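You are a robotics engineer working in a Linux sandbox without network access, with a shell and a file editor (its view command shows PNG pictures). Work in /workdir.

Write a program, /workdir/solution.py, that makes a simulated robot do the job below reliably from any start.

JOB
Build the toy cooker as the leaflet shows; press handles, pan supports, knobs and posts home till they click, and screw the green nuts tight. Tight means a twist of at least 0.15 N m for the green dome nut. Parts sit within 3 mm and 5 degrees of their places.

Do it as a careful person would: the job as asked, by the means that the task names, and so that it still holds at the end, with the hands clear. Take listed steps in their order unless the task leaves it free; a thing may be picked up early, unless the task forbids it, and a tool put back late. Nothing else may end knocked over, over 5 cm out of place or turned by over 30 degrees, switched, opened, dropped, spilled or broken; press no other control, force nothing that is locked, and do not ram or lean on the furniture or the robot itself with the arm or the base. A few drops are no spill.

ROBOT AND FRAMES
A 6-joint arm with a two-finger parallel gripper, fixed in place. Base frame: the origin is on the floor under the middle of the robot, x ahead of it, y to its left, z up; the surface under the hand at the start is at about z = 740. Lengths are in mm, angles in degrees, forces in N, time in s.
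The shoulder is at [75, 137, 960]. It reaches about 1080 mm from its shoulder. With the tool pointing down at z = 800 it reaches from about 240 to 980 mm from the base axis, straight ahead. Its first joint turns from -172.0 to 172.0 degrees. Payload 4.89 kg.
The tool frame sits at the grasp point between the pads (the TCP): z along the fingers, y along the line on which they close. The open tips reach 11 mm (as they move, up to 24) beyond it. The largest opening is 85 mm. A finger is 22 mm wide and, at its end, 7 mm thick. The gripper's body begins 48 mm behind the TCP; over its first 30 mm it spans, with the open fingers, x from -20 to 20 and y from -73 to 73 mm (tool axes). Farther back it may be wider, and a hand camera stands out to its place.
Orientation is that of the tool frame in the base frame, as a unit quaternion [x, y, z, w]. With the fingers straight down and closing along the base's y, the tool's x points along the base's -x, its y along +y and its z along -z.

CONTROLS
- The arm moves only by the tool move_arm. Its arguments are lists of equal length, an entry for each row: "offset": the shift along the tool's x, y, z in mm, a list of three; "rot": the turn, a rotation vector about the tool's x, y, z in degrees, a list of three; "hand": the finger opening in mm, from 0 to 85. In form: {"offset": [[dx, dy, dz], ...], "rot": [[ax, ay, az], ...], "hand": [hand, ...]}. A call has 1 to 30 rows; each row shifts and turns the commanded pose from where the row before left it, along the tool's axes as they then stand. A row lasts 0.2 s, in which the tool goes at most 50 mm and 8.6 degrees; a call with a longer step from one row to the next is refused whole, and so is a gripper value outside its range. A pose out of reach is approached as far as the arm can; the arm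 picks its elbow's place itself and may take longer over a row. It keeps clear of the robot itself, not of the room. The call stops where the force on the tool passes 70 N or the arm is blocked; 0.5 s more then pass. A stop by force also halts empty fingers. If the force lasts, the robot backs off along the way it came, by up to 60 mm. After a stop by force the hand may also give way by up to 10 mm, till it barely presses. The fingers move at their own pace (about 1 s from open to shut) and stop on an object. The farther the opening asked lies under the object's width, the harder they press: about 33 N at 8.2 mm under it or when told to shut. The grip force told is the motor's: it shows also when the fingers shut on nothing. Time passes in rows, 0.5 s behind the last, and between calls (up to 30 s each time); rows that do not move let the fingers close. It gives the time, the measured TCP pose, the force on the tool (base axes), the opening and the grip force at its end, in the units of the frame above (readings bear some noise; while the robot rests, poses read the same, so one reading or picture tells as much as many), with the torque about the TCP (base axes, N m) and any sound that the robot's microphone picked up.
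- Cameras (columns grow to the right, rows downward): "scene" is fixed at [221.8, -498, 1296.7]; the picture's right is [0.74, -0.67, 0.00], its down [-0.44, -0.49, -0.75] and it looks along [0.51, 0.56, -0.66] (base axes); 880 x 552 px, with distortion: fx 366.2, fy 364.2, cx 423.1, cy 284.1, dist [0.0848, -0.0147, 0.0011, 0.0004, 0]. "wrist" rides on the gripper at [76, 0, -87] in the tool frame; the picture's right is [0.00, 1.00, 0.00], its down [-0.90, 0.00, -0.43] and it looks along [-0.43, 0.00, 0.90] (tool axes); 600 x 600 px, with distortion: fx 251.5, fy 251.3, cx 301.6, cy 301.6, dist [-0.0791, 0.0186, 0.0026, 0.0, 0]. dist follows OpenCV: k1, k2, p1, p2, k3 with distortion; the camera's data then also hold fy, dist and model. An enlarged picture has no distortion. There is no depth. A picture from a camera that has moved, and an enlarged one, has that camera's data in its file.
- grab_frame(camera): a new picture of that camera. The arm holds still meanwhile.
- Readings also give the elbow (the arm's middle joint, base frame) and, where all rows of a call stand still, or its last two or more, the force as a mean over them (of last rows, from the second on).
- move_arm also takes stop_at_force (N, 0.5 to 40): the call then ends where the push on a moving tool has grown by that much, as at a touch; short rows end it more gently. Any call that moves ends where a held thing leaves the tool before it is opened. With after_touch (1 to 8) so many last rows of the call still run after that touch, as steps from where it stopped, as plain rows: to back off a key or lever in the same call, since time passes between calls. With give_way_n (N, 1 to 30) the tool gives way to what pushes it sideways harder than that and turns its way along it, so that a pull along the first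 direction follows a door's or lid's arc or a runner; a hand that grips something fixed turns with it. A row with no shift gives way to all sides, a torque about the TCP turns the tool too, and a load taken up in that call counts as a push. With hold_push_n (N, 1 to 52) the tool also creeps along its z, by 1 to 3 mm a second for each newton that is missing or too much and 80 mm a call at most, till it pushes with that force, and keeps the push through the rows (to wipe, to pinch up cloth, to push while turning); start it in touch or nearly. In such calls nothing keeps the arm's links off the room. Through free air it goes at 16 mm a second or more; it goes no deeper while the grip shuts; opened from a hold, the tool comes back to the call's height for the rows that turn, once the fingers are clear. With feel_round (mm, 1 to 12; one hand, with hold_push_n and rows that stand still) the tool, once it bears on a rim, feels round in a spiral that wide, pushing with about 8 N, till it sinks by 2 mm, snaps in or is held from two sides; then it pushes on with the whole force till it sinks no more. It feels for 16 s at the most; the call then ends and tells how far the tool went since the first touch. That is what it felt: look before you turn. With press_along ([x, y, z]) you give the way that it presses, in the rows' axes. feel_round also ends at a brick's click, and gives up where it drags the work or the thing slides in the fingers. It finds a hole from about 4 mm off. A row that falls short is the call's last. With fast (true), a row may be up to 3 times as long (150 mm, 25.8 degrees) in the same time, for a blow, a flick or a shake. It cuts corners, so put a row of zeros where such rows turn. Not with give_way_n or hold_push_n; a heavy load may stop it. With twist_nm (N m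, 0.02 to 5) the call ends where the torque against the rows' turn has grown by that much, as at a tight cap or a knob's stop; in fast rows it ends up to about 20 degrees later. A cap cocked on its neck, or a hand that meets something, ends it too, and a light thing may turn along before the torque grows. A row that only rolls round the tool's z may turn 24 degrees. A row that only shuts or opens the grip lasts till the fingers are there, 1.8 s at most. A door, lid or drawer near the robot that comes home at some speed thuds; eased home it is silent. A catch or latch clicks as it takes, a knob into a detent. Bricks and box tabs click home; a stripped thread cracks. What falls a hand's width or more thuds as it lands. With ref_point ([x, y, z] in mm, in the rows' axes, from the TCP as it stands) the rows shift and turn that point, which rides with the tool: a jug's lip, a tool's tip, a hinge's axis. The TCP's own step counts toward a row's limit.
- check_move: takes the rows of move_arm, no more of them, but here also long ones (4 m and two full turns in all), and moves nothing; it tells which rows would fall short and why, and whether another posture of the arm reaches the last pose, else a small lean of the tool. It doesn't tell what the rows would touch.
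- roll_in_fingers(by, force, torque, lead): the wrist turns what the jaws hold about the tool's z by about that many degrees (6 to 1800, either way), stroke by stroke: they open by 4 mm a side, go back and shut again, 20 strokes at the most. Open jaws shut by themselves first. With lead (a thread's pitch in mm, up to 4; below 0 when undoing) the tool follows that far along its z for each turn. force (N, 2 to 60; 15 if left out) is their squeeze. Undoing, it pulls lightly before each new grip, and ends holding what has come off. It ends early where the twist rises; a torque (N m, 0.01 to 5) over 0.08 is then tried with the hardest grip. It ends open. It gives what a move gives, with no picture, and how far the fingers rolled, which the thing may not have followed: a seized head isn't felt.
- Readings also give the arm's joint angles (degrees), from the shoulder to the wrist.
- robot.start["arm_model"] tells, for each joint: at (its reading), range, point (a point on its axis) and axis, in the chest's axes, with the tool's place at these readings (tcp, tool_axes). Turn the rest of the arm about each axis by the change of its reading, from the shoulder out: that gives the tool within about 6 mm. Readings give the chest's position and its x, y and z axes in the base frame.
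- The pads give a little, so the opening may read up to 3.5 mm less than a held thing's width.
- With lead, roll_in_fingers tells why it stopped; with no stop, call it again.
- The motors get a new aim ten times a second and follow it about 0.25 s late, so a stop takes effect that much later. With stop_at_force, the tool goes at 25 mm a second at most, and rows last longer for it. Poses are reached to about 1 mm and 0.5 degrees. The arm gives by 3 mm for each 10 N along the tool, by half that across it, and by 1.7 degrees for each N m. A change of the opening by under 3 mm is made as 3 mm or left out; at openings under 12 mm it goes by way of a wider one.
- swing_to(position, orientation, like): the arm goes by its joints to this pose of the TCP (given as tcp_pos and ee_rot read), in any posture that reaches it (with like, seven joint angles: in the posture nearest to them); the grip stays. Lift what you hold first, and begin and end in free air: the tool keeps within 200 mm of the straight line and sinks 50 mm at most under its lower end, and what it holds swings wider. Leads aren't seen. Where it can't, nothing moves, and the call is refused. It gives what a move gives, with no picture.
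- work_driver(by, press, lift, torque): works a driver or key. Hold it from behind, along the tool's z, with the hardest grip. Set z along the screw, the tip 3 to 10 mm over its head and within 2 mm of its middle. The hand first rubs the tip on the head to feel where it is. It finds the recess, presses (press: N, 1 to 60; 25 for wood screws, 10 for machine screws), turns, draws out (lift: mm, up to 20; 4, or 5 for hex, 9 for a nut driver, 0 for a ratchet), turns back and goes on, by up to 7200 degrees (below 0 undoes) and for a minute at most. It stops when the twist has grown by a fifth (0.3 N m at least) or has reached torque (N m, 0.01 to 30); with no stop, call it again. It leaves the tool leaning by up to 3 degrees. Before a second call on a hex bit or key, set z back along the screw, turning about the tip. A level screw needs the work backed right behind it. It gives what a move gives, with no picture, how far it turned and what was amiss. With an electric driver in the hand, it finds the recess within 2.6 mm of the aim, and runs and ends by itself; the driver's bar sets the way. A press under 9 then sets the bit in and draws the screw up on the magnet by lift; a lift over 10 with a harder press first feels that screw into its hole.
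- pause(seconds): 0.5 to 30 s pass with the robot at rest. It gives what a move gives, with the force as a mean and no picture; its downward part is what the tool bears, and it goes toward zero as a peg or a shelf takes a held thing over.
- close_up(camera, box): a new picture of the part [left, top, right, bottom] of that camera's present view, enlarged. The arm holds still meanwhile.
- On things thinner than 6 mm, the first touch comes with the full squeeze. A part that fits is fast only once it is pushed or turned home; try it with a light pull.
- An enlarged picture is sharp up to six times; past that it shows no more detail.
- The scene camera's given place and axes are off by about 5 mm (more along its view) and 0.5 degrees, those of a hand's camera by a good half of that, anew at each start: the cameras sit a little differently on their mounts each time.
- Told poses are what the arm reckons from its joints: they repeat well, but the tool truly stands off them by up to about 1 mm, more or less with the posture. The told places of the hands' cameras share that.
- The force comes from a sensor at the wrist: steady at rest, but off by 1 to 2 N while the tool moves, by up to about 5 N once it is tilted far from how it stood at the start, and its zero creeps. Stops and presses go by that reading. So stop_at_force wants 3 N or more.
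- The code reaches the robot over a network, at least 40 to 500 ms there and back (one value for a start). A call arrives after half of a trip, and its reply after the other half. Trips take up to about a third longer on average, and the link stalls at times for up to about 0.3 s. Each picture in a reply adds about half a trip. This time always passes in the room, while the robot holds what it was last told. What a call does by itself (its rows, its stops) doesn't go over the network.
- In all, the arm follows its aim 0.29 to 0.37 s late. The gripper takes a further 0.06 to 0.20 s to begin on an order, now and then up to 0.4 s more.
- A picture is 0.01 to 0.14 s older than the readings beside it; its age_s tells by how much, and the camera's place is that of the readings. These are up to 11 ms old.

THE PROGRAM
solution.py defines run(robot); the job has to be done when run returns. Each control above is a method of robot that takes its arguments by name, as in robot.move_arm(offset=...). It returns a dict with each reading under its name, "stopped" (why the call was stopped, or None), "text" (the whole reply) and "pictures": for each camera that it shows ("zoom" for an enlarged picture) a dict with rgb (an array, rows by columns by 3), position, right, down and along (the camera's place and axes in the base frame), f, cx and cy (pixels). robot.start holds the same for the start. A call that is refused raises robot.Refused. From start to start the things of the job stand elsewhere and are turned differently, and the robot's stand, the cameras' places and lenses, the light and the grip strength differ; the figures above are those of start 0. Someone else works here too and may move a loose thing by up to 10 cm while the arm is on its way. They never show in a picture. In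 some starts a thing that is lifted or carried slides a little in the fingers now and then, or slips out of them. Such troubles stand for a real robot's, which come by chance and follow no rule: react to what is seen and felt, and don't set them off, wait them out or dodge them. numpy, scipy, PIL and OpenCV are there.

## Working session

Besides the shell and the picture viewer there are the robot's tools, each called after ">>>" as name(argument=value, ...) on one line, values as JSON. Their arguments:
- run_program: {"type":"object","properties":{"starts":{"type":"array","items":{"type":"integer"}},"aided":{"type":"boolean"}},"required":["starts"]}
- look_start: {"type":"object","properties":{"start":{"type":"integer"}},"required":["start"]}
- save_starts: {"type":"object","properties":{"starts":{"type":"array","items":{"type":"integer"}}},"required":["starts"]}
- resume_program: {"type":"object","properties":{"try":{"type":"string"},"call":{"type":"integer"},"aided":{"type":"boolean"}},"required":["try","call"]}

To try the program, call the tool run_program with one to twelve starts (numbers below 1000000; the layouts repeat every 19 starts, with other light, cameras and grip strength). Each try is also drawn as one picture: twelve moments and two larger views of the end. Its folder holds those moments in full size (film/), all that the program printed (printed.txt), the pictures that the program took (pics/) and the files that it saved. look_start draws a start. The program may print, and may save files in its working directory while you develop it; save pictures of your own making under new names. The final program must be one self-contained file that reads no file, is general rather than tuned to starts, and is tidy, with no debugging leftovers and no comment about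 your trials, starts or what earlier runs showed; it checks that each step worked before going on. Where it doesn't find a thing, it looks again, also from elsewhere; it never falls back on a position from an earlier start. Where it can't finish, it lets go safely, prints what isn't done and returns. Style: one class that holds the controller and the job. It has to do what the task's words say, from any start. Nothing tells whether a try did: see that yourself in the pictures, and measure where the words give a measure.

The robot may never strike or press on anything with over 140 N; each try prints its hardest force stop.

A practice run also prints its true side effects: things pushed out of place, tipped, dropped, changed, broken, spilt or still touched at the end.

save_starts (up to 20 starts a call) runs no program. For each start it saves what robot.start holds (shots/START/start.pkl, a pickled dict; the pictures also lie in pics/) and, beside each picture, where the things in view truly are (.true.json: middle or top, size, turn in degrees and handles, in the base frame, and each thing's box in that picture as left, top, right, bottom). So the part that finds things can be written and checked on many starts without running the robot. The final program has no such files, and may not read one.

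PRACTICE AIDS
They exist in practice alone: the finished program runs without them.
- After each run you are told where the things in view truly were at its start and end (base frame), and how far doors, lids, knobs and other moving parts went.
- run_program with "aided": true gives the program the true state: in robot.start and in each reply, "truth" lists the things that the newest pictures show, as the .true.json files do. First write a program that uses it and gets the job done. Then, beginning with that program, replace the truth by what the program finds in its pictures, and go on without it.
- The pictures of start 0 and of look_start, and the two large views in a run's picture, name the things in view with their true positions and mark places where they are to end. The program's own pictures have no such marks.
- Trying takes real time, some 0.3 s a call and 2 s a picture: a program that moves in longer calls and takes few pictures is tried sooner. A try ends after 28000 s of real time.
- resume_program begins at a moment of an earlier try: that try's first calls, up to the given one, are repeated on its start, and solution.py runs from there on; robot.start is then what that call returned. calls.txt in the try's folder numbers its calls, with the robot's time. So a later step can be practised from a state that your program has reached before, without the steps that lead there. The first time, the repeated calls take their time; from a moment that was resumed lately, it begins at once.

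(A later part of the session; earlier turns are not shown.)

>>> run_program(starts=[101,102,103,104,105,106,107,108,109,110,111,112])

```text
start 101: the program ran to its end; ended at 1357 s after 471 calls; force stops 0; side effects: none; picture: runs/029_start101/film.png
truly, at the start (base frame, mm): toy cooker body middle [598.0, 54.0, 779.0], turned -91.0 degrees; toy sink middle [698.0, 341.0, 756.0], turned 176.0 degrees; toy spout middle [775.0, 27.0, 748.0], turned -51.0 degrees; toy hob ring middle [596.0, 361.0, 745.0], turned 110.0 degrees; toy hob ring middle [646.0, 482.0, 745.0], turned -64.0 degrees; tiled back panel middle [635.0, -158.0, 788.0], turned 0.0 degrees; blue top rail middle [581.0, 271.0, 745.0], turned 1.0 degrees; red tap handle middle [488.0, -306.0, 749.0], turned 94.0 degrees; blue tap handle middle [584.0, 561.0, 749.0], turned -148.0 degrees; toy pan support middle [754.0, -412.0, 746.0], turned 95.0 degrees; toy cooker knob middle [441.0, 352.0, 749.0], turned -95.0 degrees; grooved post middle [635.0, -208.0, 807.0], turned -90.0 degrees; green dome nut middle [531.0, -413.0, 752.0], turned -123.0 degrees; toy pan support middle [584.0, -318.0, 746.0], turned -154.0 degrees; toy cooker knob middle [493.0, 498.0, 749.0], turned 70.0 degrees; grooved post middle [545.0, -209.0, 807.0], turned -90.0 degrees
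truly, at the end (base frame, mm): toy cooker body middle [598.0, 54.0, 779.0], turned -91.0 degrees; toy sink middle [565.0, 139.0, 798.0], turned -91.0 degrees; toy spout middle [608.0, 138.0, 822.0], turned -90.0 degrees; toy hob ring middle [609.0, 21.0, 805.0], turned 80.0 degrees; toy hob ring middle [609.0, -54.0, 805.0], turned -147.0 degrees; tiled back panel middle [676.0, 52.0, 844.0], turned -91.0 degrees; blue top rail middle [675.0, 52.0, 895.0], turned 89.0 degrees; red tap handle middle [625.0, 181.0, 809.0], turned 180.0 degrees; blue tap handle middle [623.0, 95.0, 809.0], turned 134.0 degrees; toy pan support middle [608.0, -55.0, 817.0], turned 89.0 degrees; toy cooker knob middle [535.0, 21.0, 809.0], turned -142.0 degrees; grooved post middle [678.0, 184.0, 846.0], turned 89.0 degrees; green dome nut middle [674.0, -80.0, 913.0], turned -91.0 degrees; toy pan support middle [609.0, 20.0, 817.0], turned 179.0 degrees; toy cooker knob middle [534.0, -54.0, 809.0], turned 31.0 degrees; grooved post middle [674.0, -80.0, 846.0], turned -91.0 degrees
end at 1357.0 cpu 57

start 102: the program ran to its end; ended at 1309 s after 499 calls; force stops 0; side effects: none; picture: runs/029_start102/film.png
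truly, at the start (base frame, mm): toy cooker body middle [607.0, -154.0, 779.0], turned 106.0 degrees; toy sink middle [642.0, 300.0, 756.0], turned 14.0 degrees; toy spout middle [856.0, -390.0, 748.0], turned -65.0 degrees; toy hob ring middle [442.0, 134.0, 745.0], turned 26.0 degrees; toy hob ring middle [523.0, 242.0, 745.0], turned -105.0 degrees; tiled back panel middle [515.0, -369.0, 788.0], turned -3.0 degrees; blue top rail middle [550.0, 60.0, 745.0], turned 1.0 degrees; red tap handle middle [409.0, -622.0, 749.0], turned 24.0 degrees; blue tap handle middle [691.0, 148.0, 749.0], turned -77.0 degrees; toy pan support middle [713.0, -477.0, 746.0], turned -61.0 degrees; toy cooker knob middle [415.0, -32.0, 749.0], turned 88.0 degrees; grooved post middle [513.0, -418.0, 807.0], turned -93.0 degrees; green dome nut middle [523.0, -498.0, 752.0], turned -45.0 degrees; toy pan support middle [706.0, -586.0, 746.0], turned 53.0 degrees; toy cooker knob middle [601.0, 169.0, 749.0], turned 102.0 degrees; grooved post middle [423.0, -414.0, 807.0], turned -93.0 degrees
truly, at the end (base frame, mm): toy cooker body middle [606.0, -153.0, 779.0], turned 106.0 degrees; toy sink middle [663.0, -226.0, 798.0], turned -74.0 degrees; toy spout middle [630.0, -231.0, 823.0], turned 108.0 degrees; toy hob ring middle [585.0, -125.0, 805.0], turned -61.0 degrees; toy hob ring middle [566.0, -53.0, 805.0], turned -166.0 degrees; tiled back panel middle [531.0, -174.0, 844.0], turned -74.0 degrees; blue top rail middle [531.0, -175.0, 895.0], turned -75.0 degrees; red tap handle middle [617.0, -283.0, 809.0], turned 160.0 degrees; blue tap handle middle [594.0, -201.0, 809.0], turned -106.0 degrees; toy pan support middle [586.0, -125.0, 817.0], turned -74.0 degrees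; toy cooker knob middle [657.0, -105.0, 809.0], turned 89.0 degrees; grooved post middle [567.0, -302.0, 846.0], turned -75.0 degrees; green dome nut middle [567.0, -302.0, 913.0], turned -44.0 degrees; toy pan support middle [565.0, -53.0, 817.0], turned 106.0 degrees; toy cooker knob middle [636.0, -32.0, 809.0], turned 89.0 degrees; grooved post middle [495.0, -47.0, 846.0], turned -74.0 degrees
end at 1308.6 cpu 57

start 103: the program ran to its end; ended at 1390 s after 541 calls; force stops 0; side effects: none; picture: runs/029_start103/film.png
truly, at the start (base frame, mm): toy cooker body middle [774.0, -155.0, 779.0], turned -8.0 degrees; toy sink middle [886.0, 411.0, 756.0], turned -88.0 degrees; toy spout middle [929.0, -457.0, 748.0], turned -13.0 degrees; toy hob ring middle [865.0, 230.0, 745.0], turned 45.0 degrees; toy hob ring middle [672.0, 405.0, 745.0], turned 96.0 degrees; tiled back panel middle [776.0, -314.0, 788.0], turned 1.0 degrees; blue top rail middle [725.0, 112.0, 745.0], turned -8.0 degrees; red tap handle middle [591.0, -376.0, 749.0], turned 110.0 degrees; blue tap handle middle [1049.0, 294.0, 749.0], turned -105.0 degrees; toy pan support middle [673.0, -614.0, 746.0], turned -174.0 degrees; toy cooker knob middle [666.0, 12.0, 749.0], turned -153.0 degrees; grooved post middle [777.0, -364.0, 807.0], turned -89.0 degrees; green dome nut middle [910.0, -577.0, 752.0], turned -82.0 degrees; toy pan support middle [778.0, -523.0, 746.0], turned -3.0 degrees; toy cooker knob middle [701.0, 232.0, 749.0], turned -8.0 degrees; grooved post middle [687.0, -365.0, 807.0], turned -89.0 degrees
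truly, at the end (base frame, mm): toy cooker body middle [774.0, -155.0, 779.0], turned -8.0 degrees; toy sink middle [684.0, -177.0, 798.0], turned 172.0 degrees; toy spout middle [691.0, -133.0, 822.0], turned -8.0 degrees; toy hob ring middle [882.0, -158.0, 805.0], turned 22.0 degrees; toy hob ring middle [807.0, -148.0, 805.0], turned 43.0 degrees; tiled back panel middle [784.0, -78.0, 844.0], turned -8.0 degrees; blue top rail middle [784.0, -78.0, 895.0], turned -8.0 degrees; red tap handle middle [651.0, -112.0, 809.0], turned 85.0 degrees; blue tap handle middle [736.0, -124.0, 809.0], turned -82.0 degrees; toy pan support middle [882.0, -158.0, 817.0], turned 171.0 degrees; toy cooker knob middle [872.0, -232.0, 809.0], turned 87.0 degrees; grooved post middle [654.0, -59.0, 846.0], turned -8.0 degrees; green dome nut middle [654.0, -59.0, 913.0], turned -98.0 degrees; toy pan support middle [808.0, -148.0, 817.0], turned -8.0 degrees; toy cooker knob middle [798.0, -221.0, 809.0], turned -78.0 degrees; grooved post middle [916.0, -96.0, 846.0], turned -8.0 degrees
Setback at the knob: the knob is not where it was
end at 1389.6 cpu 71

start 104: the program ran to its end; ended at 1369 s after 490 calls; force stops 0; side effects: none; picture: runs/029_start104/film.png
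truly, at the start (base frame, mm): toy cooker body middle [765.0, 50.0, 779.0], turned -90.0 degrees; toy sink middle [803.0, 317.0, 756.0], turned 39.0 degrees; toy spout middle [590.0, -206.0, 748.0], turned -114.0 degrees; toy hob ring middle [636.0, 454.0, 745.0], turned 179.0 degrees; toy hob ring middle [929.0, 170.0, 745.0], turned 73.0 degrees; tiled back panel middle [775.0, -151.0, 788.0], turned 6.0 degrees; blue top rail middle [596.0, 154.0, 745.0], turned 101.0 degrees; red tap handle middle [710.0, -305.0, 749.0], turned 178.0 degrees; blue tap handle middle [719.0, 254.0, 749.0], turned -9.0 degrees; toy pan support middle [788.0, -378.0, 746.0], turned 176.0 degrees; toy cooker knob middle [886.0, 443.0, 749.0], turned 169.0 degrees; grooved post middle [779.0, -201.0, 807.0], turned -84.0 degrees; green dome nut middle [662.0, -282.0, 752.0], turned -47.0 degrees; toy pan support middle [950.0, -333.0, 746.0], turned -155.0 degrees; toy cooker knob middle [710.0, 405.0, 749.0], turned -80.0 degrees; grooved post middle [690.0, -210.0, 807.0], turned -84.0 degrees
truly, at the end (base frame, mm): toy cooker body middle [765.0, 50.0, 779.0], turned -90.0 degrees; toy sink middle [730.0, 136.0, 798.0], turned 90.0 degrees; toy spout middle [774.0, 135.0, 822.0], turned -89.0 degrees; toy hob ring middle [776.0, -58.0, 805.0], turned 88.0 degrees; toy hob ring middle [776.0, 17.0, 805.0], turned 59.0 degrees; tiled back panel middle [842.0, 51.0, 844.0], turned -90.0 degrees; blue top rail middle [842.0, 51.0, 895.0], turned 90.0 degrees; red tap handle middle [790.0, 178.0, 809.0], turned -108.0 degrees; blue tap handle middle [790.0, 92.0, 809.0], turned 35.0 degrees; toy pan support middle [777.0, -58.0, 817.0], turned 180.0 degrees; toy cooker knob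 middle [703.0, -58.0, 809.0], turned 137.0 degrees; grooved post middle [843.0, 182.0, 846.0], turned 90.0 degrees; green dome nut middle [843.0, -82.0, 913.0], turned -14.0 degrees; toy pan support middle [777.0, 17.0, 817.0], turned 180.0 degrees; toy cooker knob middle [703.0, 17.0, 809.0], turned -109.0 degrees; grooved post middle [843.0, -82.0, 846.0], turned -90.0 degrees
end at 1369.2 cpu 57

start 105: the program ran to its end; ended at 1472 s after 558 calls; force stops 0; side effects: none; picture: runs/029_start105/film.png
truly, at the start (base frame, mm): toy cooker body middle [720.0, -105.0, 779.0], turned -98.0 degrees; toy sink middle [652.0, 211.0, 756.0], turned 156.0 degrees; toy spout middle [911.0, -63.0, 748.0], turned -85.0 degrees; toy hob ring middle [937.0, 196.0, 745.0], turned -32.0 degrees; toy hob ring middle [789.0, 228.0, 745.0], turned -82.0 degrees; tiled back panel middle [776.0, -318.0, 788.0], turned -2.0 degrees; blue top rail middle [723.0, 113.0, 745.0], turned 7.0 degrees; red tap handle middle [577.0, -419.0, 749.0], turned 155.0 degrees; blue tap handle middle [801.0, 306.0, 749.0], turned -10.0 degrees; toy pan support middle [749.0, -575.0, 746.0], turned 158.0 degrees; toy cooker knob middle [883.0, 302.0, 749.0], turned -37.0 degrees; grooved post middle [774.0, -368.0, 807.0], turned -92.0 degrees; green dome nut middle [581.0, -486.0, 752.0], turned -102.0 degrees; toy pan support middle [652.0, -532.0, 746.0], turned -83.0 degrees; toy cooker knob middle [1030.0, 299.0, 749.0], turned -136.0 degrees; grooved post middle [684.0, -365.0, 807.0], turned -92.0 degrees
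truly, at the end (base frame, mm): toy cooker body middle [720.0, -105.0, 779.0], turned -98.0 degrees; toy sink middle [696.0, -17.0, 798.0], turned 82.0 degrees; toy spout middle [741.0, -23.0, 822.0], turned -98.0 degrees; toy hob ring middle [727.0, -140.0, 805.0], turned -56.0 degrees; toy hob ring middle [717.0, -214.0, 805.0], turned -150.0 degrees; tiled back panel middle [797.0, -115.0, 844.0], turned -98.0 degrees; blue top rail middle [797.0, -116.0, 895.0], turned -98.0 degrees; red tap handle middle [763.0, 18.0, 809.0], turned -124.0 degrees; blue tap handle middle [751.0, -67.0, 809.0], turned -99.0 degrees; toy pan support middle [717.0, -214.0, 817.0], turned 172.0 degrees; toy cooker knob middle [643.0, -204.0, 809.0], turned -84.0 degrees; grooved post middle [816.0, 15.0, 846.0], turned -98.0 degrees; green dome nut middle [816.0, 15.0, 913.0], turned -76.0 degrees; toy pan support middle [727.0, -140.0, 817.0], turned -98.0 degrees; toy cooker knob middle [654.0, -129.0, 809.0], turned -158.0 degrees; grooved post middle [779.0, -247.0, 846.0], turned -98.0 degrees
Setback at the knob: the knob slipped out of the fingers
end at 1471.8 cpu 70

start 106: the program ran to its end; ended at 1637 s after 577 calls; force stops 0; side effects: none; picture: runs/029_start106/film.png
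truly, at the start (base frame, mm): toy cooker body middle [715.0, -18.0, 779.0], turned -89.0 degrees; toy sink middle [709.0, 511.0, 756.0], turned -48.0 degrees; toy spout middle [685.0, -517.0, 748.0], turned 51.0 degrees; toy hob ring middle [556.0, 11.0, 745.0], turned -62.0 degrees; toy hob ring middle [682.0, 366.0, 745.0], turned -10.0 degrees; tiled back panel middle [663.0, -221.0, 788.0], turned -7.0 degrees; blue top rail middle [779.0, 216.0, 745.0], turned 10.0 degrees; red tap handle middle [766.0, -349.0, 749.0], turned -151.0 degrees; blue tap handle middle [554.0, 381.0, 749.0], turned -154.0 degrees; toy pan support middle [884.0, -138.0, 746.0], turned -1.0 degrees; toy cooker knob middle [791.0, 301.0, 749.0], turned 176.0 degrees; grooved post middle [657.0, -271.0, 807.0], turned -97.0 degrees; green dome nut middle [968.0, -324.0, 752.0], turned -84.0 degrees; toy pan support middle [884.0, -244.0, 746.0], turned -96.0 degrees; toy cooker knob middle [799.0, 406.0, 749.0], turned -40.0 degrees; grooved post middle [568.0, -259.0, 807.0], turned -97.0 degrees
truly, at the end (base frame, mm): toy cooker body middle [715.0, -18.0, 779.0], turned -89.0 degrees; toy sink middle [679.0, 67.0, 798.0], turned -89.0 degrees; toy spout middle [724.0, 66.0, 822.0], turned -88.0 degrees; toy hob ring middle [727.0, -52.0, 805.0], turned -68.0 degrees; toy hob ring middle [728.0, -126.0, 805.0], turned -70.0 degrees; tiled back panel middle [792.0, -18.0, 844.0], turned -90.0 degrees; blue top rail middle [792.0, -17.0, 895.0], turned -90.0 degrees; red tap handle middle [739.0, 110.0, 809.0], turned -30.0 degrees; blue tap handle middle [739.0, 24.0, 809.0], turned 132.0 degrees; toy pan support middle [728.0, -126.0, 817.0], turned -89.0 degrees; toy cooker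 knob middle [654.0, -127.0, 809.0], turned 132.0 degrees; grooved post middle [792.0, 114.0, 846.0], turned -90.0 degrees; green dome nut middle [792.0, 114.0, 913.0], turned -68.0 degrees; toy pan support middle [727.0, -51.0, 817.0], turned -90.0 degrees; toy cooker knob middle [653.0, -52.0, 809.0], turned -71.0 degrees; grooved post middle [794.0, -150.0, 846.0], turned -90.0 degrees
Setback at the sink: the sink slipped out of the fingers
Setback at the panel: the panel slipped out of the fingers
end at 1636.5 cpu 108

start 107: the program ran to its end; ended at 1569 s after 607 calls; force stops 0; side effects: none; picture: runs/029_start107/film.png
truly, at the start (base frame, mm): toy cooker body middle [686.0, -45.0, 779.0], turned -85.0 degrees; toy sink middle [730.0, 252.0, 756.0], turned -96.0 degrees; toy spout middle [840.0, -302.0, 748.0], turned -70.0 degrees; toy hob ring middle [492.0, 304.0, 745.0], turned 154.0 degrees; toy hob ring middle [466.0, 65.0, 745.0], turned -23.0 degrees; tiled back panel middle [615.0, -260.0, 788.0], turned 0.0 degrees; blue top rail middle [600.0, 160.0, 745.0], turned 1.0 degrees; red tap handle middle [434.0, -333.0, 749.0], turned 60.0 degrees; blue tap handle middle [650.0, 454.0, 749.0], turned -152.0 degrees; toy pan support middle [657.0, -428.0, 746.0], turned -150.0 degrees; toy cooker knob middle [502.0, 221.0, 749.0], turned 178.0 degrees; grooved post middle [615.0, -310.0, 807.0], turned -90.0 degrees; green dome nut middle [469.0, -115.0, 752.0], turned -98.0 degrees; toy pan support middle [872.0, -459.0, 746.0], turned -27.0 degrees; toy cooker knob middle [542.0, -123.0, 749.0], turned 95.0 degrees; grooved post middle [525.0, -310.0, 807.0], turned -90.0 degrees
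truly, at the end (base frame, mm): toy cooker body middle [686.0, -45.0, 779.0], turned -85.0 degrees; toy sink middle [644.0, 37.0, 798.0], turned 95.0 degrees; toy spout middle [687.0, 41.0, 822.0], turned -84.0 degrees; toy hob ring middle [707.0, -151.0, 805.0], turned 70.0 degrees; toy hob ring middle [700.0, -77.0, 805.0], turned -3.0 degrees; tiled back panel middle [763.0, -37.0, 844.0], turned -85.0 degrees; blue top rail middle [763.0, -37.0, 895.0], turned -85.0 degrees; red tap handle middle [699.0, 85.0, 809.0], turned 141.0 degrees; blue tap handle middle [707.0, 0.0, 809.0], turned 137.0 degrees; toy pan support middle [701.0, -76.0, 817.0], turned -174.0 degrees; toy cooker knob middle [634.0, -158.0, 809.0], turned 80.0 degrees; grooved post middle [751.0, 94.0, 846.0], turned -84.0 degrees; green dome nut middle [751.0, 94.0, 913.0], turned -99.0 degrees; toy pan support middle [708.0, -151.0, 817.0], turned 5.0 degrees; toy cooker knob middle [627.0, -83.0, 809.0], turned 72.0 degrees; grooved post middle [776.0, -169.0, 846.0], turned -84.0 degrees
Setback at the ring: the ring slipped out of the fingers
end at 1568.9 cpu 73

start 108: the program ran to its end; ended at 1378 s after 475 calls; force stops 0; side effects: none; picture: runs/029_start108/film.png
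truly, at the start (base frame, mm): toy cooker body middle [560.0, -157.0, 779.0], turned 152.0 degrees; toy sink middle [670.0, 308.0, 756.0], turned -81.0 degrees; toy spout middle [741.0, -582.0, 748.0], turned 76.0 degrees; toy hob ring middle [707.0, 164.0, 745.0], turned 77.0 degrees; toy hob ring middle [886.0, 243.0, 745.0], turned 60.0 degrees; tiled back panel middle [605.0, -365.0, 788.0], turned 0.0 degrees; blue top rail middle [607.0, 71.0, 745.0], turned 1.0 degrees; red tap handle middle [568.0, -663.0, 749.0], turned 51.0 degrees; blue tap handle middle [588.0, 241.0, 749.0], turned 107.0 degrees; toy pan support middle [563.0, -545.0, 746.0], turned 47.0 degrees; toy cooker knob middle [638.0, 214.0, 749.0], turned 73.0 degrees; grooved post middle [605.0, -415.0, 807.0], turned -90.0 degrees; green dome nut middle [664.0, -489.0, 752.0], turned 47.0 degrees; toy pan support middle [852.0, -472.0, 746.0], turned -4.0 degrees; toy cooker knob middle [434.0, 223.0, 749.0], turned -63.0 degrees; grooved post middle [515.0, -415.0, 807.0], turned -90.0 degrees
truly, at the end (base frame, mm): toy cooker body middle [559.0, -157.0, 779.0], turned 152.0 degrees; toy sink middle [651.0, -166.0, 798.0], turned 152.0 degrees; toy spout middle [629.0, -205.0, 822.0], turned 152.0 degrees; toy hob ring middle [524.0, -152.0, 805.0], turned 50.0 degrees; toy hob ring middle [457.0, -117.0, 805.0], turned 16.0 degrees; tiled back panel middle [521.0, -226.0, 844.0], turned -28.0 degrees; blue top rail middle [522.0, -225.0, 895.0], turned -28.0 degrees; red tap handle middle [660.0, -239.0, 809.0], turned 37.0 degrees; blue tap handle middle [584.0, -199.0, 809.0], turned 124.0 degrees; toy pan support middle [458.0, -117.0, 817.0], turned -28.0 degrees; toy cooker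 knob middle [559.0, -87.0, 809.0], turned 76.0 degrees; grooved post middle [639.0, -287.0, 846.0], turned -28.0 degrees; green dome nut middle [639.0, -287.0, 913.0], turned 35.0 degrees; toy pan support middle [524.0, -152.0, 817.0], turned -28.0 degrees; toy cooker knob middle [492.0, -52.0, 809.0], turned -60.0 degrees; grooved post middle [406.0, -164.0, 846.0], turned -28.0 degrees
end at 1377.7 cpu 55

start 109: the program ran to its end; ended at 1308 s after 483 calls; force stops 0; side effects: none; picture: runs/029_start109/film.png
truly, at the start (base frame, mm): toy cooker body middle [730.0, 60.0, 779.0], turned -87.0 degrees; toy sink middle [754.0, 354.0, 756.0], turned -4.0 degrees; toy spout middle [946.0, -306.0, 748.0], turned 78.0 degrees; toy hob ring middle [576.0, 540.0, 745.0], turned 173.0 degrees; toy hob ring middle [595.0, 345.0, 745.0], turned 35.0 degrees; tiled back panel middle [687.0, -147.0, 788.0], turned -5.0 degrees; blue top rail middle [688.0, 270.0, 745.0], turned 1.0 degrees; red tap handle middle [627.0, -267.0, 749.0], turned 44.0 degrees; blue tap handle middle [850.0, 378.0, 749.0], turned -169.0 degrees; toy pan support middle [699.0, -393.0, 746.0], turned -100.0 degrees; toy cooker knob middle [496.0, 249.0, 749.0], turned -109.0 degrees; grooved post middle [682.0, -197.0, 807.0], turned -95.0 degrees; green dome nut middle [708.0, -295.0, 752.0], turned -19.0 degrees; toy pan support middle [479.0, -176.0, 746.0], turned -156.0 degrees; toy cooker knob middle [496.0, 347.0, 749.0], turned -91.0 degrees; grooved post middle [592.0, -189.0, 807.0], turned -95.0 degrees
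truly, at the end (base frame, mm): toy cooker body middle [730.0, 60.0, 779.0], turned -87.0 degrees; toy sink middle [691.0, 143.0, 798.0], turned -87.0 degrees; toy spout middle [736.0, 145.0, 822.0], turned -87.0 degrees; toy hob ring middle [747.0, -48.0, 805.0], turned 87.0 degrees; toy hob ring middle [744.0, 28.0, 805.0], turned -36.0 degrees; tiled back panel middle [807.0, 64.0, 844.0], turned -87.0 degrees; blue top rail middle [808.0, 64.0, 895.0], turned -87.0 degrees; red tap handle middle [748.0, 189.0, 809.0], turned 123.0 degrees; blue tap handle middle [753.0, 103.0, 809.0], turned 132.0 degrees; toy pan support middle [744.0, 27.0, 817.0], turned -87.0 degrees; toy cooker knob middle [674.0, -51.0, 809.0], turned -138.0 degrees; grooved post middle [801.0, 196.0, 846.0], turned 93.0 degrees; green dome nut middle [801.0, 196.0, 913.0], turned 5.0 degrees; toy pan support middle [748.0, -48.0, 817.0], turned -177.0 degrees; toy cooker knob middle [670.0, 23.0, 809.0], turned -134.0 degrees; grooved post middle [815.0, -68.0, 846.0], turned -87.0 degrees
end at 1308.1 cpu 56

start 110: the program ran to its end; ended at 1403 s after 503 calls; force stops 0; side effects: none; picture: runs/029_start110/film.png
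truly, at the start (base frame, mm): toy cooker body middle [609.0, -150.0, 779.0], turned -107.0 degrees; toy sink middle [729.0, 180.0, 756.0], turned -52.0 degrees; toy spout middle [540.0, -578.0, 748.0], turned -154.0 degrees; toy hob ring middle [601.0, 249.0, 745.0], turned 8.0 degrees; toy hob ring middle [798.0, -36.0, 745.0], turned 170.0 degrees; tiled back panel middle [670.0, -401.0, 788.0], turned -1.0 degrees; blue top rail middle [619.0, 85.0, 745.0], turned 2.0 degrees; red tap handle middle [494.0, -385.0, 749.0], turned 113.0 degrees; blue tap handle middle [821.0, 235.0, 749.0], turned 102.0 degrees; toy pan support middle [848.0, -672.0, 746.0], turned 9.0 degrees; toy cooker knob middle [936.0, 156.0, 749.0], turned 5.0 degrees; grooved post middle [669.0, -451.0, 807.0], turned -91.0 degrees; green dome nut middle [713.0, -645.0, 752.0], turned -104.0 degrees; toy pan support middle [885.0, -529.0, 746.0], turned 1.0 degrees; toy cooker knob middle [815.0, 166.0, 749.0], turned 110.0 degrees; grooved post middle [579.0, -449.0, 807.0], turned -91.0 degrees
truly, at the end (base frame, mm): toy cooker body middle [608.0, -150.0, 779.0], turned -107.0 degrees; toy sink middle [599.0, -59.0, 798.0], turned -107.0 degrees; toy spout middle [643.0, -72.0, 822.0], turned -107.0 degrees; toy hob ring middle [587.0, -257.0, 805.0], turned -71.0 degrees; toy hob ring middle [609.0, -185.0, 805.0], turned 155.0 degrees; tiled back panel middle [682.0, -174.0, 844.0], turned -107.0 degrees; blue top rail middle [683.0, -173.0, 895.0], turned -108.0 degrees; red tap handle middle [670.0, -35.0, 809.0], turned 156.0 degrees; blue tap handle middle [645.0, -117.0, 809.0], turned 41.0 degrees; toy pan support middle [610.0, -185.0, 817.0], turned -17.0 degrees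; toy cooker knob middle [539.0, -163.0, 809.0], turned -26.0 degrees; grooved post middle [722.0, -47.0, 846.0], turned 73.0 degrees; green dome nut middle [722.0, -47.0, 913.0], turned -85.0 degrees; toy pan support middle [588.0, -257.0, 817.0], turned -17.0 degrees; toy cooker knob middle [517.0, -235.0, 809.0], turned 59.0 degrees; grooved post middle [644.0, -299.0, 846.0], turned -107.0 degrees
end at 1402.8 cpu 59

start 111: the program ran to its end; ended at 1615 s after 597 calls; force stops 0; side effects: none; picture: runs/029_start111/film.png
truly, at the start (base frame, mm): toy cooker body middle [753.0, 16.0, 779.0], turned 12.0 degrees; toy sink middle [887.0, 336.0, 756.0], turned -113.0 degrees; toy spout middle [1058.0, -238.0, 748.0], turned -117.0 degrees; toy hob ring middle [621.0, 446.0, 745.0], turned -161.0 degrees; toy hob ring middle [716.0, 294.0, 745.0], turned 6.0 degrees; tiled back panel middle [813.0, -184.0, 788.0], turned -5.0 degrees; blue top rail middle [712.0, 209.0, 745.0], turned -173.0 degrees; red tap handle middle [887.0, -335.0, 749.0], turned 37.0 degrees; blue tap handle middle [940.0, 427.0, 749.0], turned 37.0 degrees; toy pan support middle [815.0, -352.0, 746.0], turned 92.0 degrees; toy cooker knob middle [571.0, 348.0, 749.0], turned -80.0 degrees; grooved post middle [809.0, -234.0, 807.0], turned -95.0 degrees; green dome nut middle [847.0, -541.0, 752.0], turned -119.0 degrees; toy pan support middle [689.0, -362.0, 746.0], turned 176.0 degrees; toy cooker knob middle [625.0, 324.0, 749.0], turned 129.0 degrees; grooved post middle [719.0, -227.0, 807.0], turned -95.0 degrees
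truly, at the end (base frame, mm): toy cooker body middle [752.0, 16.0, 779.0], turned 12.0 degrees; toy sink middle [677.0, -37.0, 798.0], turned -168.0 degrees; toy spout middle [667.0, 8.0, 822.0], turned 11.0 degrees; toy hob ring middle [782.0, 34.0, 805.0], turned 166.0 degrees; toy hob ring middle [855.0, 49.0, 805.0], turned -43.0 degrees; tiled back panel middle [735.0, 92.0, 844.0], turned 12.0 degrees; blue top rail middle [736.0, 91.0, 895.0], turned -168.0 degrees; red tap handle middle [622.0, 14.0, 809.0], turned 19.0 degrees; blue tap handle middle [706.0, 32.0, 809.0], turned 73.0 degrees; toy pan support middle [856.0, 50.0, 817.0], turned 102.0 degrees; toy cooker knob middle [871.0, -23.0, 809.0], turned 101.0 degrees; grooved post middle [607.0, 65.0, 846.0], turned 12.0 degrees; green dome nut middle [607.0, 65.0, 913.0], turned -91.0 degrees; toy pan support middle [782.0, 34.0, 817.0], turned -168.0 degrees; toy cooker knob middle [797.0, -38.0, 809.0], turned 96.0 degrees; grooved post middle [866.0, 119.0, 846.0], turned 11.0 degrees
Setback at the knob: the knob slipped out of the fingers
Setback at the knob: the knob slipped out of the fingers
end at 1615.4 cpu 82

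start 112: the program ran to its end; ended at 1316 s after 460 calls; force stops 0; side effects: none; picture: runs/029_start112/film.png
truly, at the start (base frame, mm): toy cooker body middle [715.0, -100.0, 779.0], turned -90.0 degrees; toy sink middle [911.0, 166.0, 756.0], turned 15.0 degrees; toy spout middle [554.0, -177.0, 748.0], turned -144.0 degrees; toy hob ring middle [847.0, 373.0, 745.0], turned -63.0 degrees; toy hob ring middle [620.0, 234.0, 745.0], turned 9.0 degrees; tiled back panel middle [717.0, -329.0, 788.0], turned -3.0 degrees; blue top rail middle [686.0, 114.0, 745.0], turned -8.0 degrees; red tap handle middle [825.0, -457.0, 749.0], turned 15.0 degrees; blue tap handle middle [832.0, 211.0, 749.0], turned 17.0 degrees; toy pan support middle [862.0, -206.0, 746.0], turned 61.0 degrees; toy cooker knob middle [869.0, 41.0, 749.0], turned 117.0 degrees; grooved post middle [714.0, -379.0, 807.0], turned -93.0 degrees; green dome nut middle [742.0, -466.0, 752.0], turned 148.0 degrees; toy pan support middle [613.0, -467.0, 746.0], turned -12.0 degrees; toy cooker knob middle [663.0, 336.0, 749.0], turned -12.0 degrees; grooved post middle [624.0, -375.0, 807.0], turned -93.0 degrees
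truly, at the end (base frame, mm): toy cooker body middle [715.0, -100.0, 779.0], turned -90.0 degrees; toy sink middle [680.0, -14.0, 798.0], turned -91.0 degrees; toy spout middle [724.0, -15.0, 822.0], turned -90.0 degrees; toy hob ring middle [727.0, -207.0, 805.0], turned -137.0 degrees; toy hob ring middle [727.0, -133.0, 805.0], turned -38.0 degrees; tiled back panel middle [792.0, -99.0, 844.0], turned -90.0 degrees; blue top rail middle [793.0, -100.0, 895.0], turned -90.0 degrees; red tap handle middle [740.0, 28.0, 809.0], turned -60.0 degrees; blue tap handle middle [740.0, -58.0, 809.0], turned -29.0 degrees; toy pan support middle [727.0, -208.0, 817.0], turned 0.0 degrees; toy cooker knob middle [653.0, -208.0, 809.0], turned 87.0 degrees; grooved post middle [793.0, 32.0, 846.0], turned -90.0 degrees; green dome nut middle [793.0, 32.0, 913.0], turned 166.0 degrees; toy pan support middle [727.0, -133.0, 817.0], turned 0.0 degrees; toy cooker knob middle [653.0, -133.0, 809.0], turned -58.0 degrees; grooved post middle [793.0, -232.0, 846.0], turned -90.0 degrees
end at 1316.5 cpu 52
```

```bash
cd /workdir; ls runs/029_start101 | head -40; ls runs/029_start101/film | head -20; cat runs/029_start101/printed.txt | head
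```

```text
calls.txt
film
film.png
log.txt
pics
printed.txt
rec.pkl
replies.txt
solution.py
state_102.pkl
state_126.pkl
state_150.pkl
state_168.pkl
state_185.pkl
state_204.pkl
state_225.pkl
state_245.pkl
state_269.pkl
state_302.pkl
state_331.pkl
state_371.pkl
state_400.pkl
state_434.pkl
state_46.pkl
state_470.pkl
00_0s.png
01_43s.png
02_94s.png
03_138s.png
04_197s.png
05_276s.png
06_447s.png
07_621s.png
08_806s.png
09_946s.png
10_1170s.png
11_1357s.png
end at 1357.0 cpu 57
```

View /workdir/runs/029_start106/film.png

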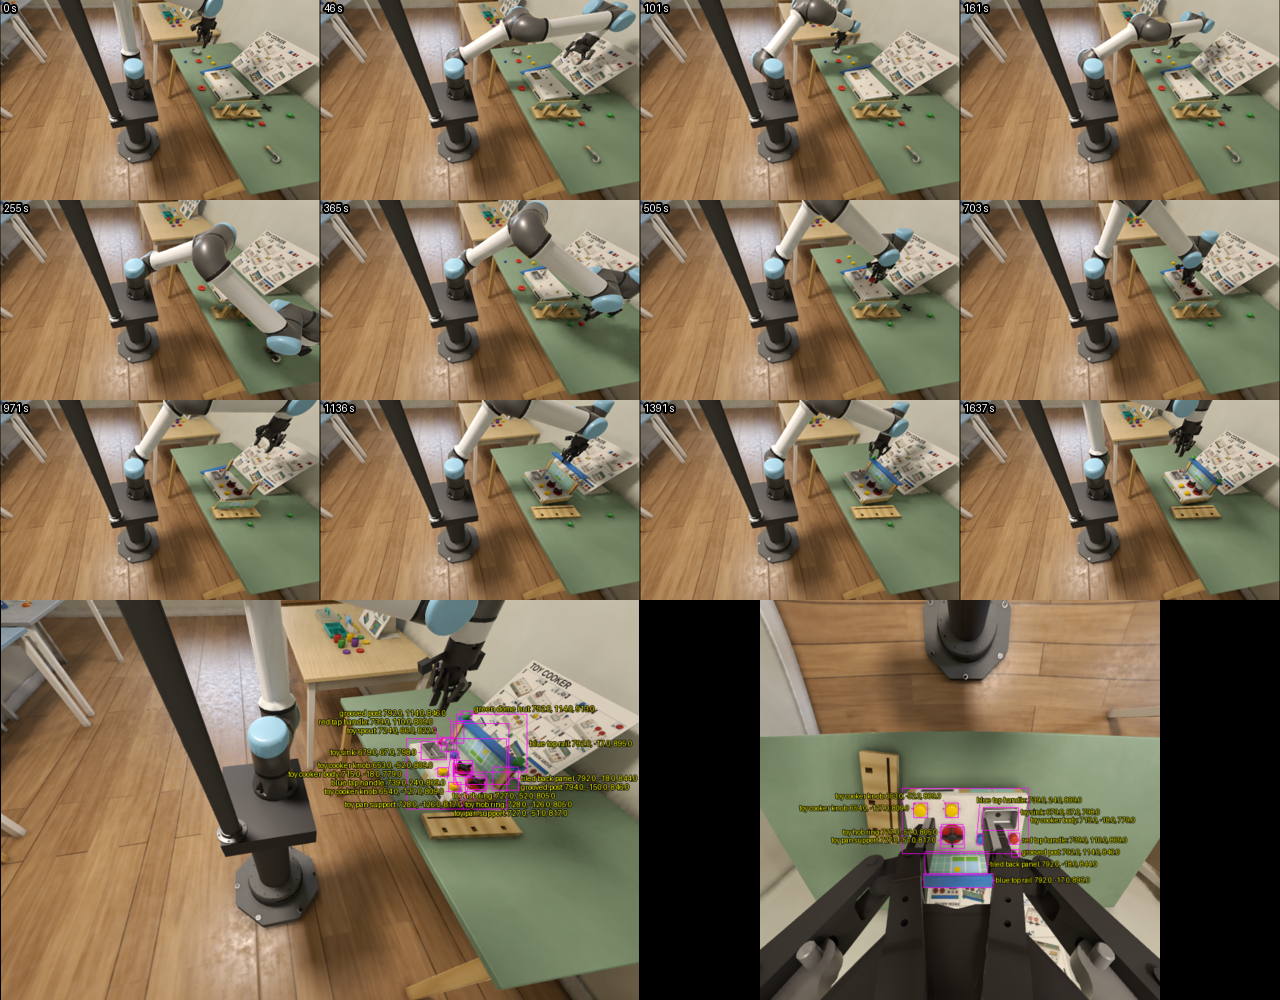

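```bash
cd /workdir && ls -t w/*.png w/*.jpg 2>/dev/null | head -60; ls runs | head -12; cat start0/pics/000_scene.true.json 2>/dev/null | head -5; ls shots | head -30
```

```text
w/a.png
w/b.png
w/c.png
w/sc1.png
w/sc0.png
w/leaf1.png
w/leaf0.png
002_start1
003_start0
004_start0
005_start0
007_start0
008_start0
009_start0
009_start1
009_start2
009_start3
009_start4
009_start5
0
1
10
1000
11
12
123456
13
14
15
16
17
18
19
2
20
27
3
38
4
5
6
7
8
9
```

View /workdir/w/leaf1.png

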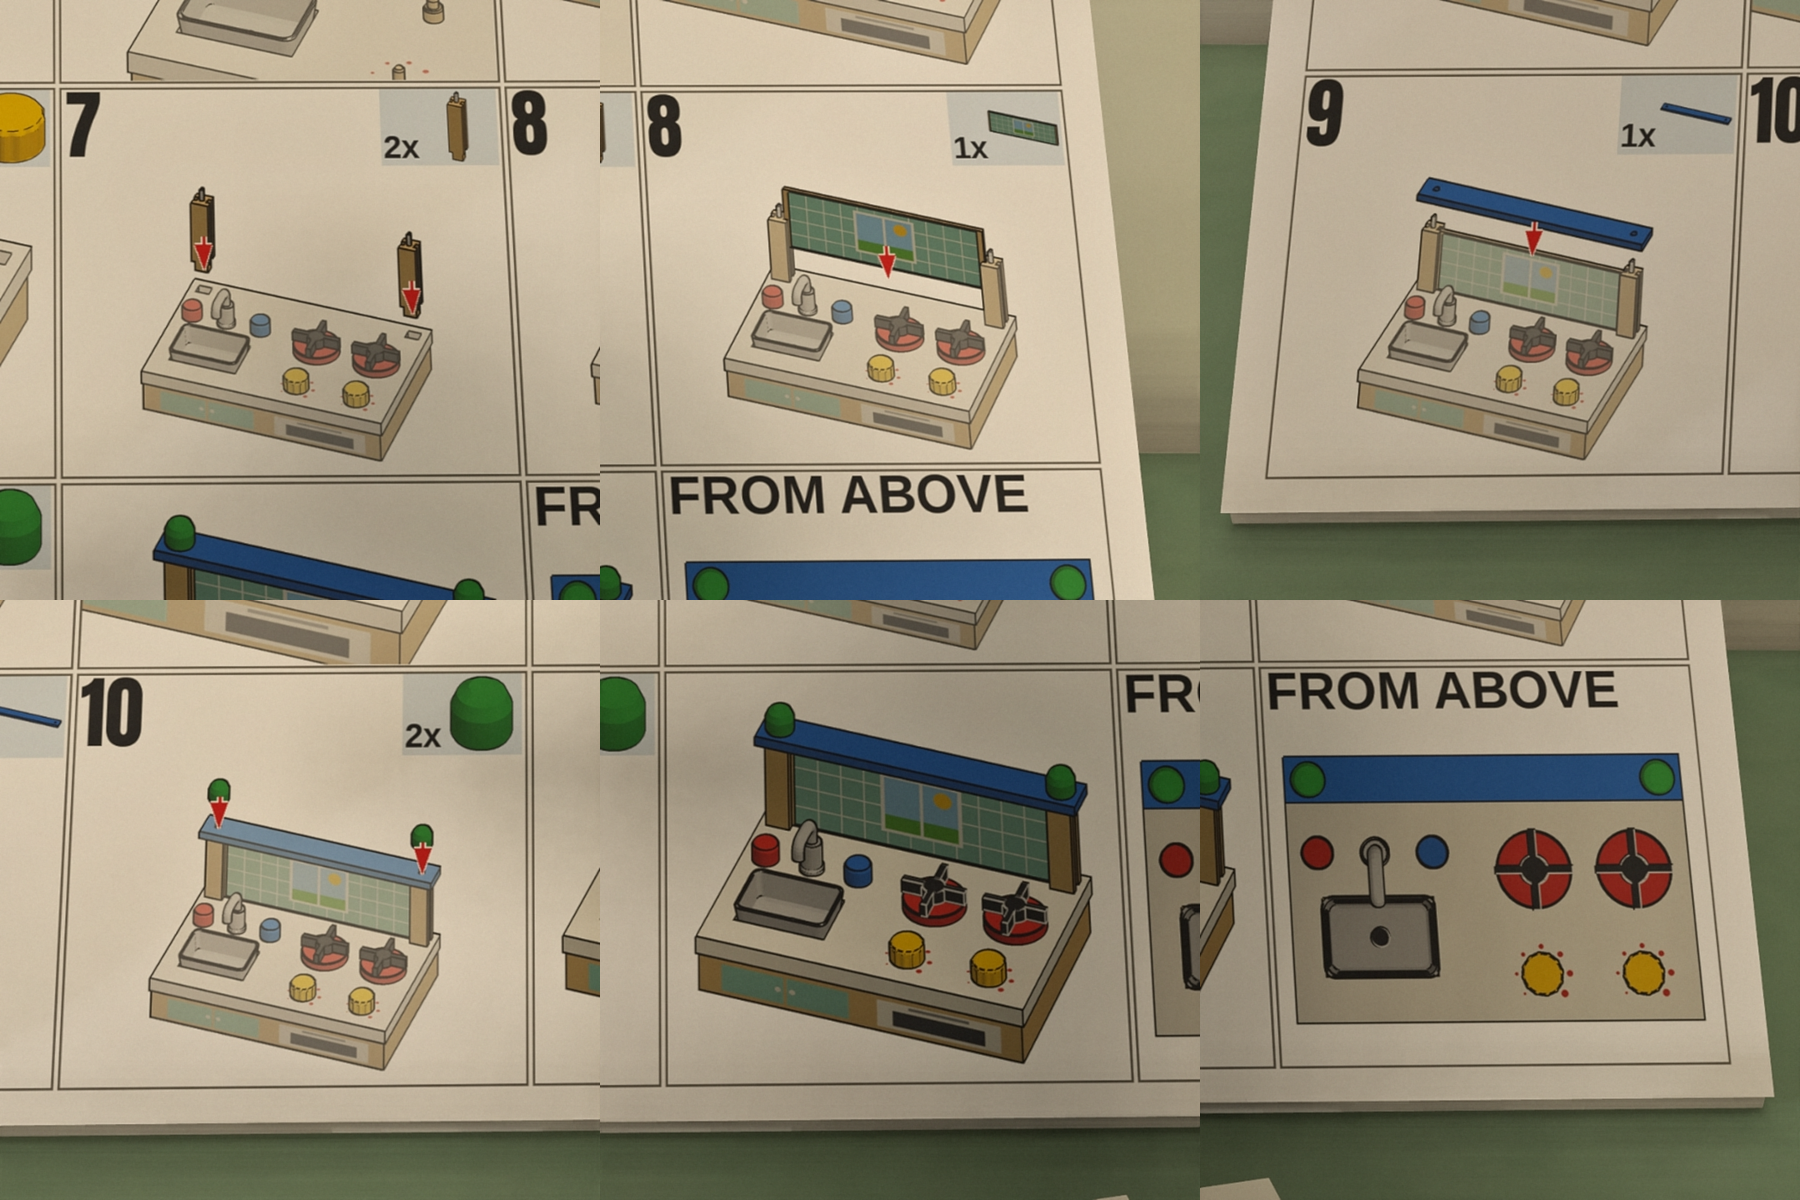

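View /workdir/w/leaf0.png

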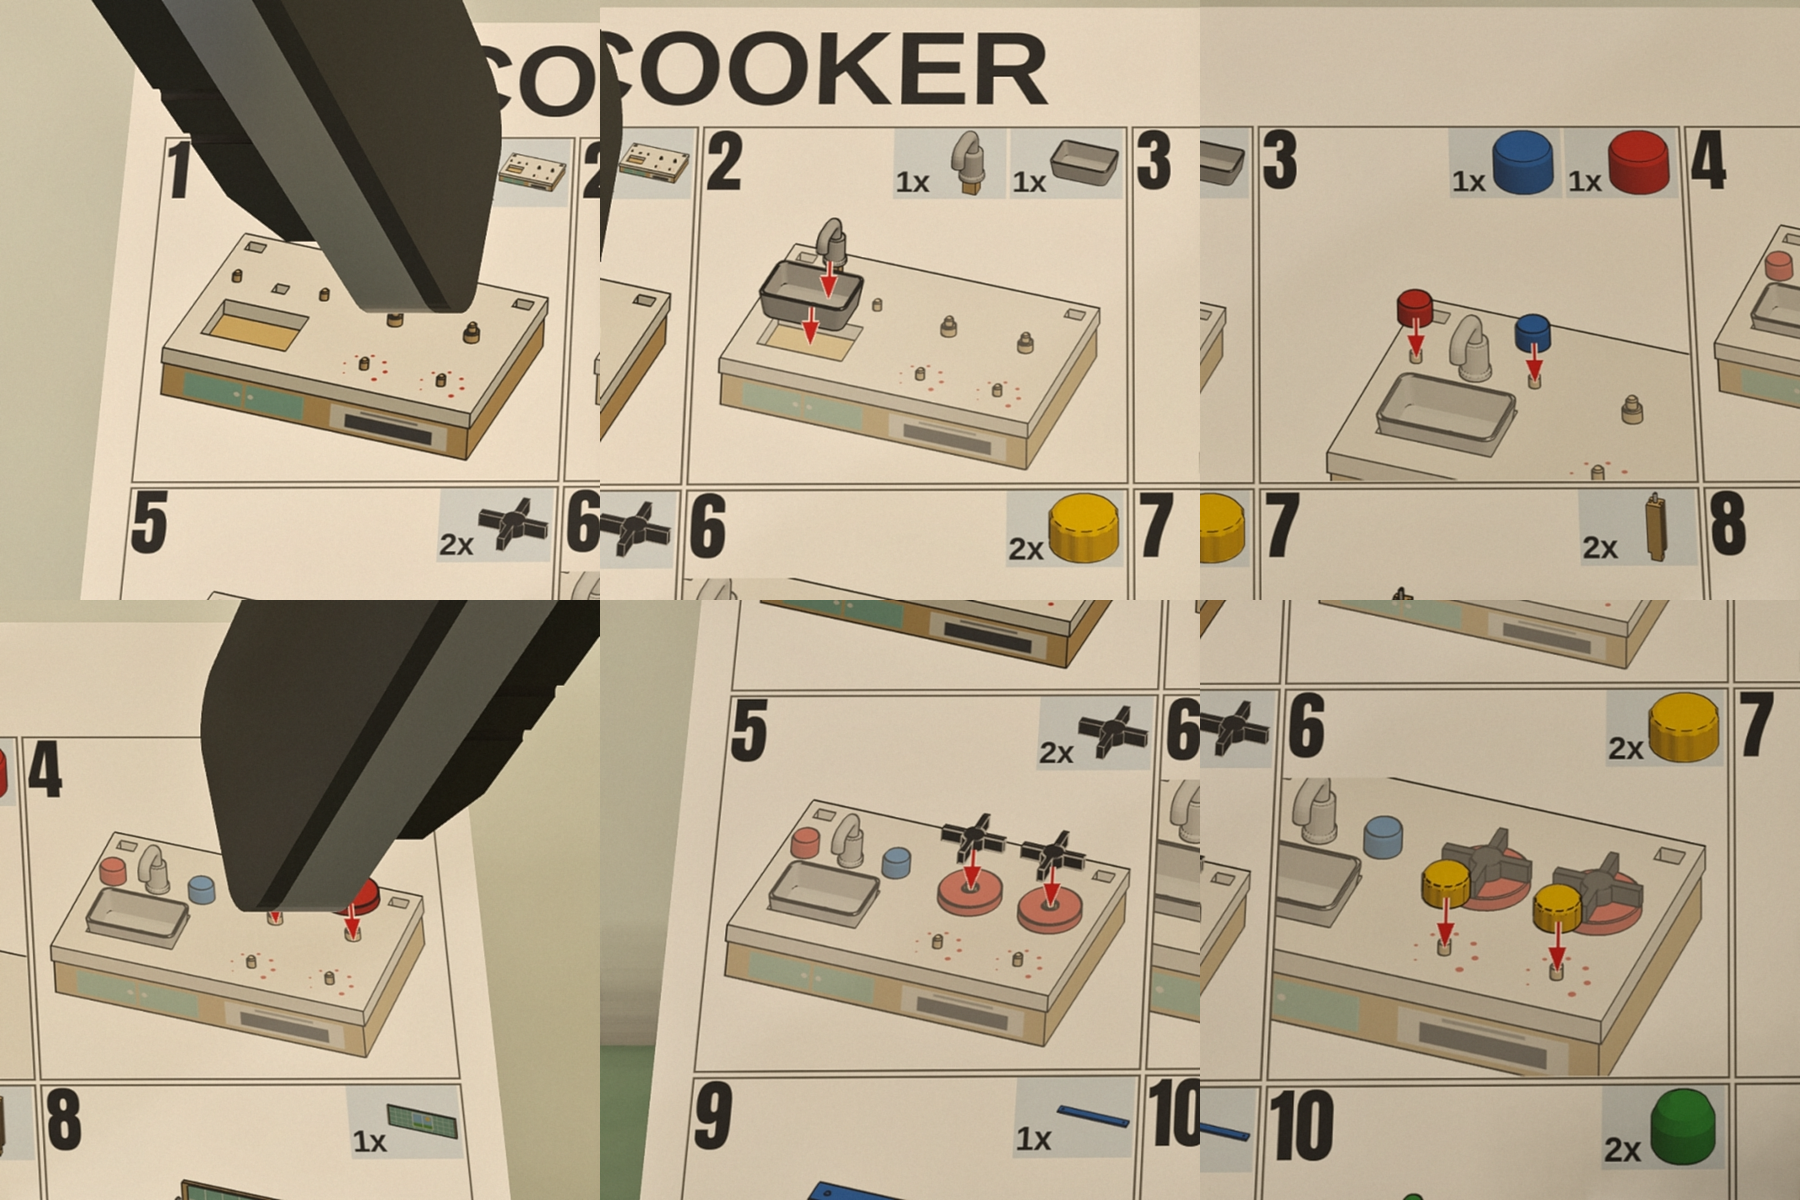

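```bash
cd /workdir && cat w/at.py | head -40; for s in 101 102; do grep -n "=====" runs/029_start$s/log.txt | tail -6; done; ls runs/029_start102/pics | tail -60 | tr '\n' ' '
```

```text
# python3 w/at.py size cols run:from:to:x,y,z ... : the best hand-camera picture of a point in a range of calls
exec(open('w/h.py').read())
import os
size=int(sys.argv[1]); ims=[]
for a in sys.argv[3:]:
    run,lo,hi,p=a.split(':'); p=np.array(eval(p),float); c=[]
    for f in glob.glob(f'runs/{run}/pics/*.json'):
        n=int(os.path.basename(f).split('_')[0])
        if 'scene' in f or 'true' in f or not int(lo)<=n<=int(hi): continue
        j=json.load(open(f)); d=p-j['position']; z=d@j['along']
        if z<20: continue
        u,v=j['cx']+j['f']*(d@j['right'])/z,j['cy']+j['f']*(d@j['down'])/z
        if 60<u<540 and 60<v<430: c.append((min(j['f']/z,3)-z/400,f,u,v,j['f']/z,n))
    if not c: print('none',a); continue
    _,f,u,v,s,n=max(c); r=95*s
    im=Image.open(f[:-4]+'png').convert('RGB').crop((int(u-r),int(v-r),int(u+r),int(v+r))).resize((size,size),Image.BICUBIC)
    im=np.array(im,float); im=np.clip(im*170/np.percentile(im,92),0,255).astype(np.uint8)
    cv2.putText(im,f"{run[4:]} {n}",(4,16),0,.5,(0,255,255),1); ims.append(im)
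sheet(ims,int(sys.argv[2]))
178:[302 692] ===== 11 post
192:[331 752] ===== 12 panel
208:[371 838] ===== 13 rail
224:[400 915] ===== 14 nut
242:[434 1132] ===== 15 nut
260:[470 1354] ===== 16
172:[306 638] ===== 11 post
185:[331 684] ===== 12 panel
201:[372 768] ===== 13 rail
217:[405 826] ===== 14 nut
235:[447 1058] ===== 15 nut
259:[498 1306] ===== 16
381_zoom.json 381_zoom.png 390_wrist.json 390_wrist.png 391_wrist.json 391_wrist.png 398_wrist.json 398_wrist.png 408_wrist.json 408_wrist.png 414_zoom.json 414_zoom.png 416_zoom.json 416_zoom.png 419_zoom.json 419_zoom.png 421_zoom.json 421_zoom.png 424_zoom.json 424_zoom.png 433_wrist.json 433_wrist.png 434_wrist.json 434_wrist.png 441_wrist.json 441_wrist.png 451_wrist.json 451_wrist.png 455_zoom.json 455_zoom.png 459_zoom.json 459_zoom.png 467_zoom.json 467_zoom.png 468_wrist.json 468_wrist.png 475_zoom.json 475_zoom.png 501_zoom.json 501_zoom.png 504_zoom.json 504_zoom.png 513_zoom.json 513_zoom.png 514_wrist.json 514_wrist.png 516_wrist.json 516_wrist.png 518_wrist.json 518_wrist.png 520_wrist.json 520_wrist.png 522_zoom.json 522_zoom.png 523_wrist.json 523_wrist.png 530_zoom.json 530_zoom.png 555_zoom.json 555_zoom.png 
```

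```bash
cd /workdir && python3 w/at.py 330 4 029_start101:331:345:635,-158,788 029_start101:372:470:676,52,844 029_start102:331:345:515,-369,788 029_start102:372:560:531,-174,844 029_start108:372:560:521,-226,844 029_start103:400:600:784,-78,844 029_start104:372:560:842,51,844 029_start111:450:700:735,92,844
```

```text
none 029_start101:331:345:635,-158,788
```

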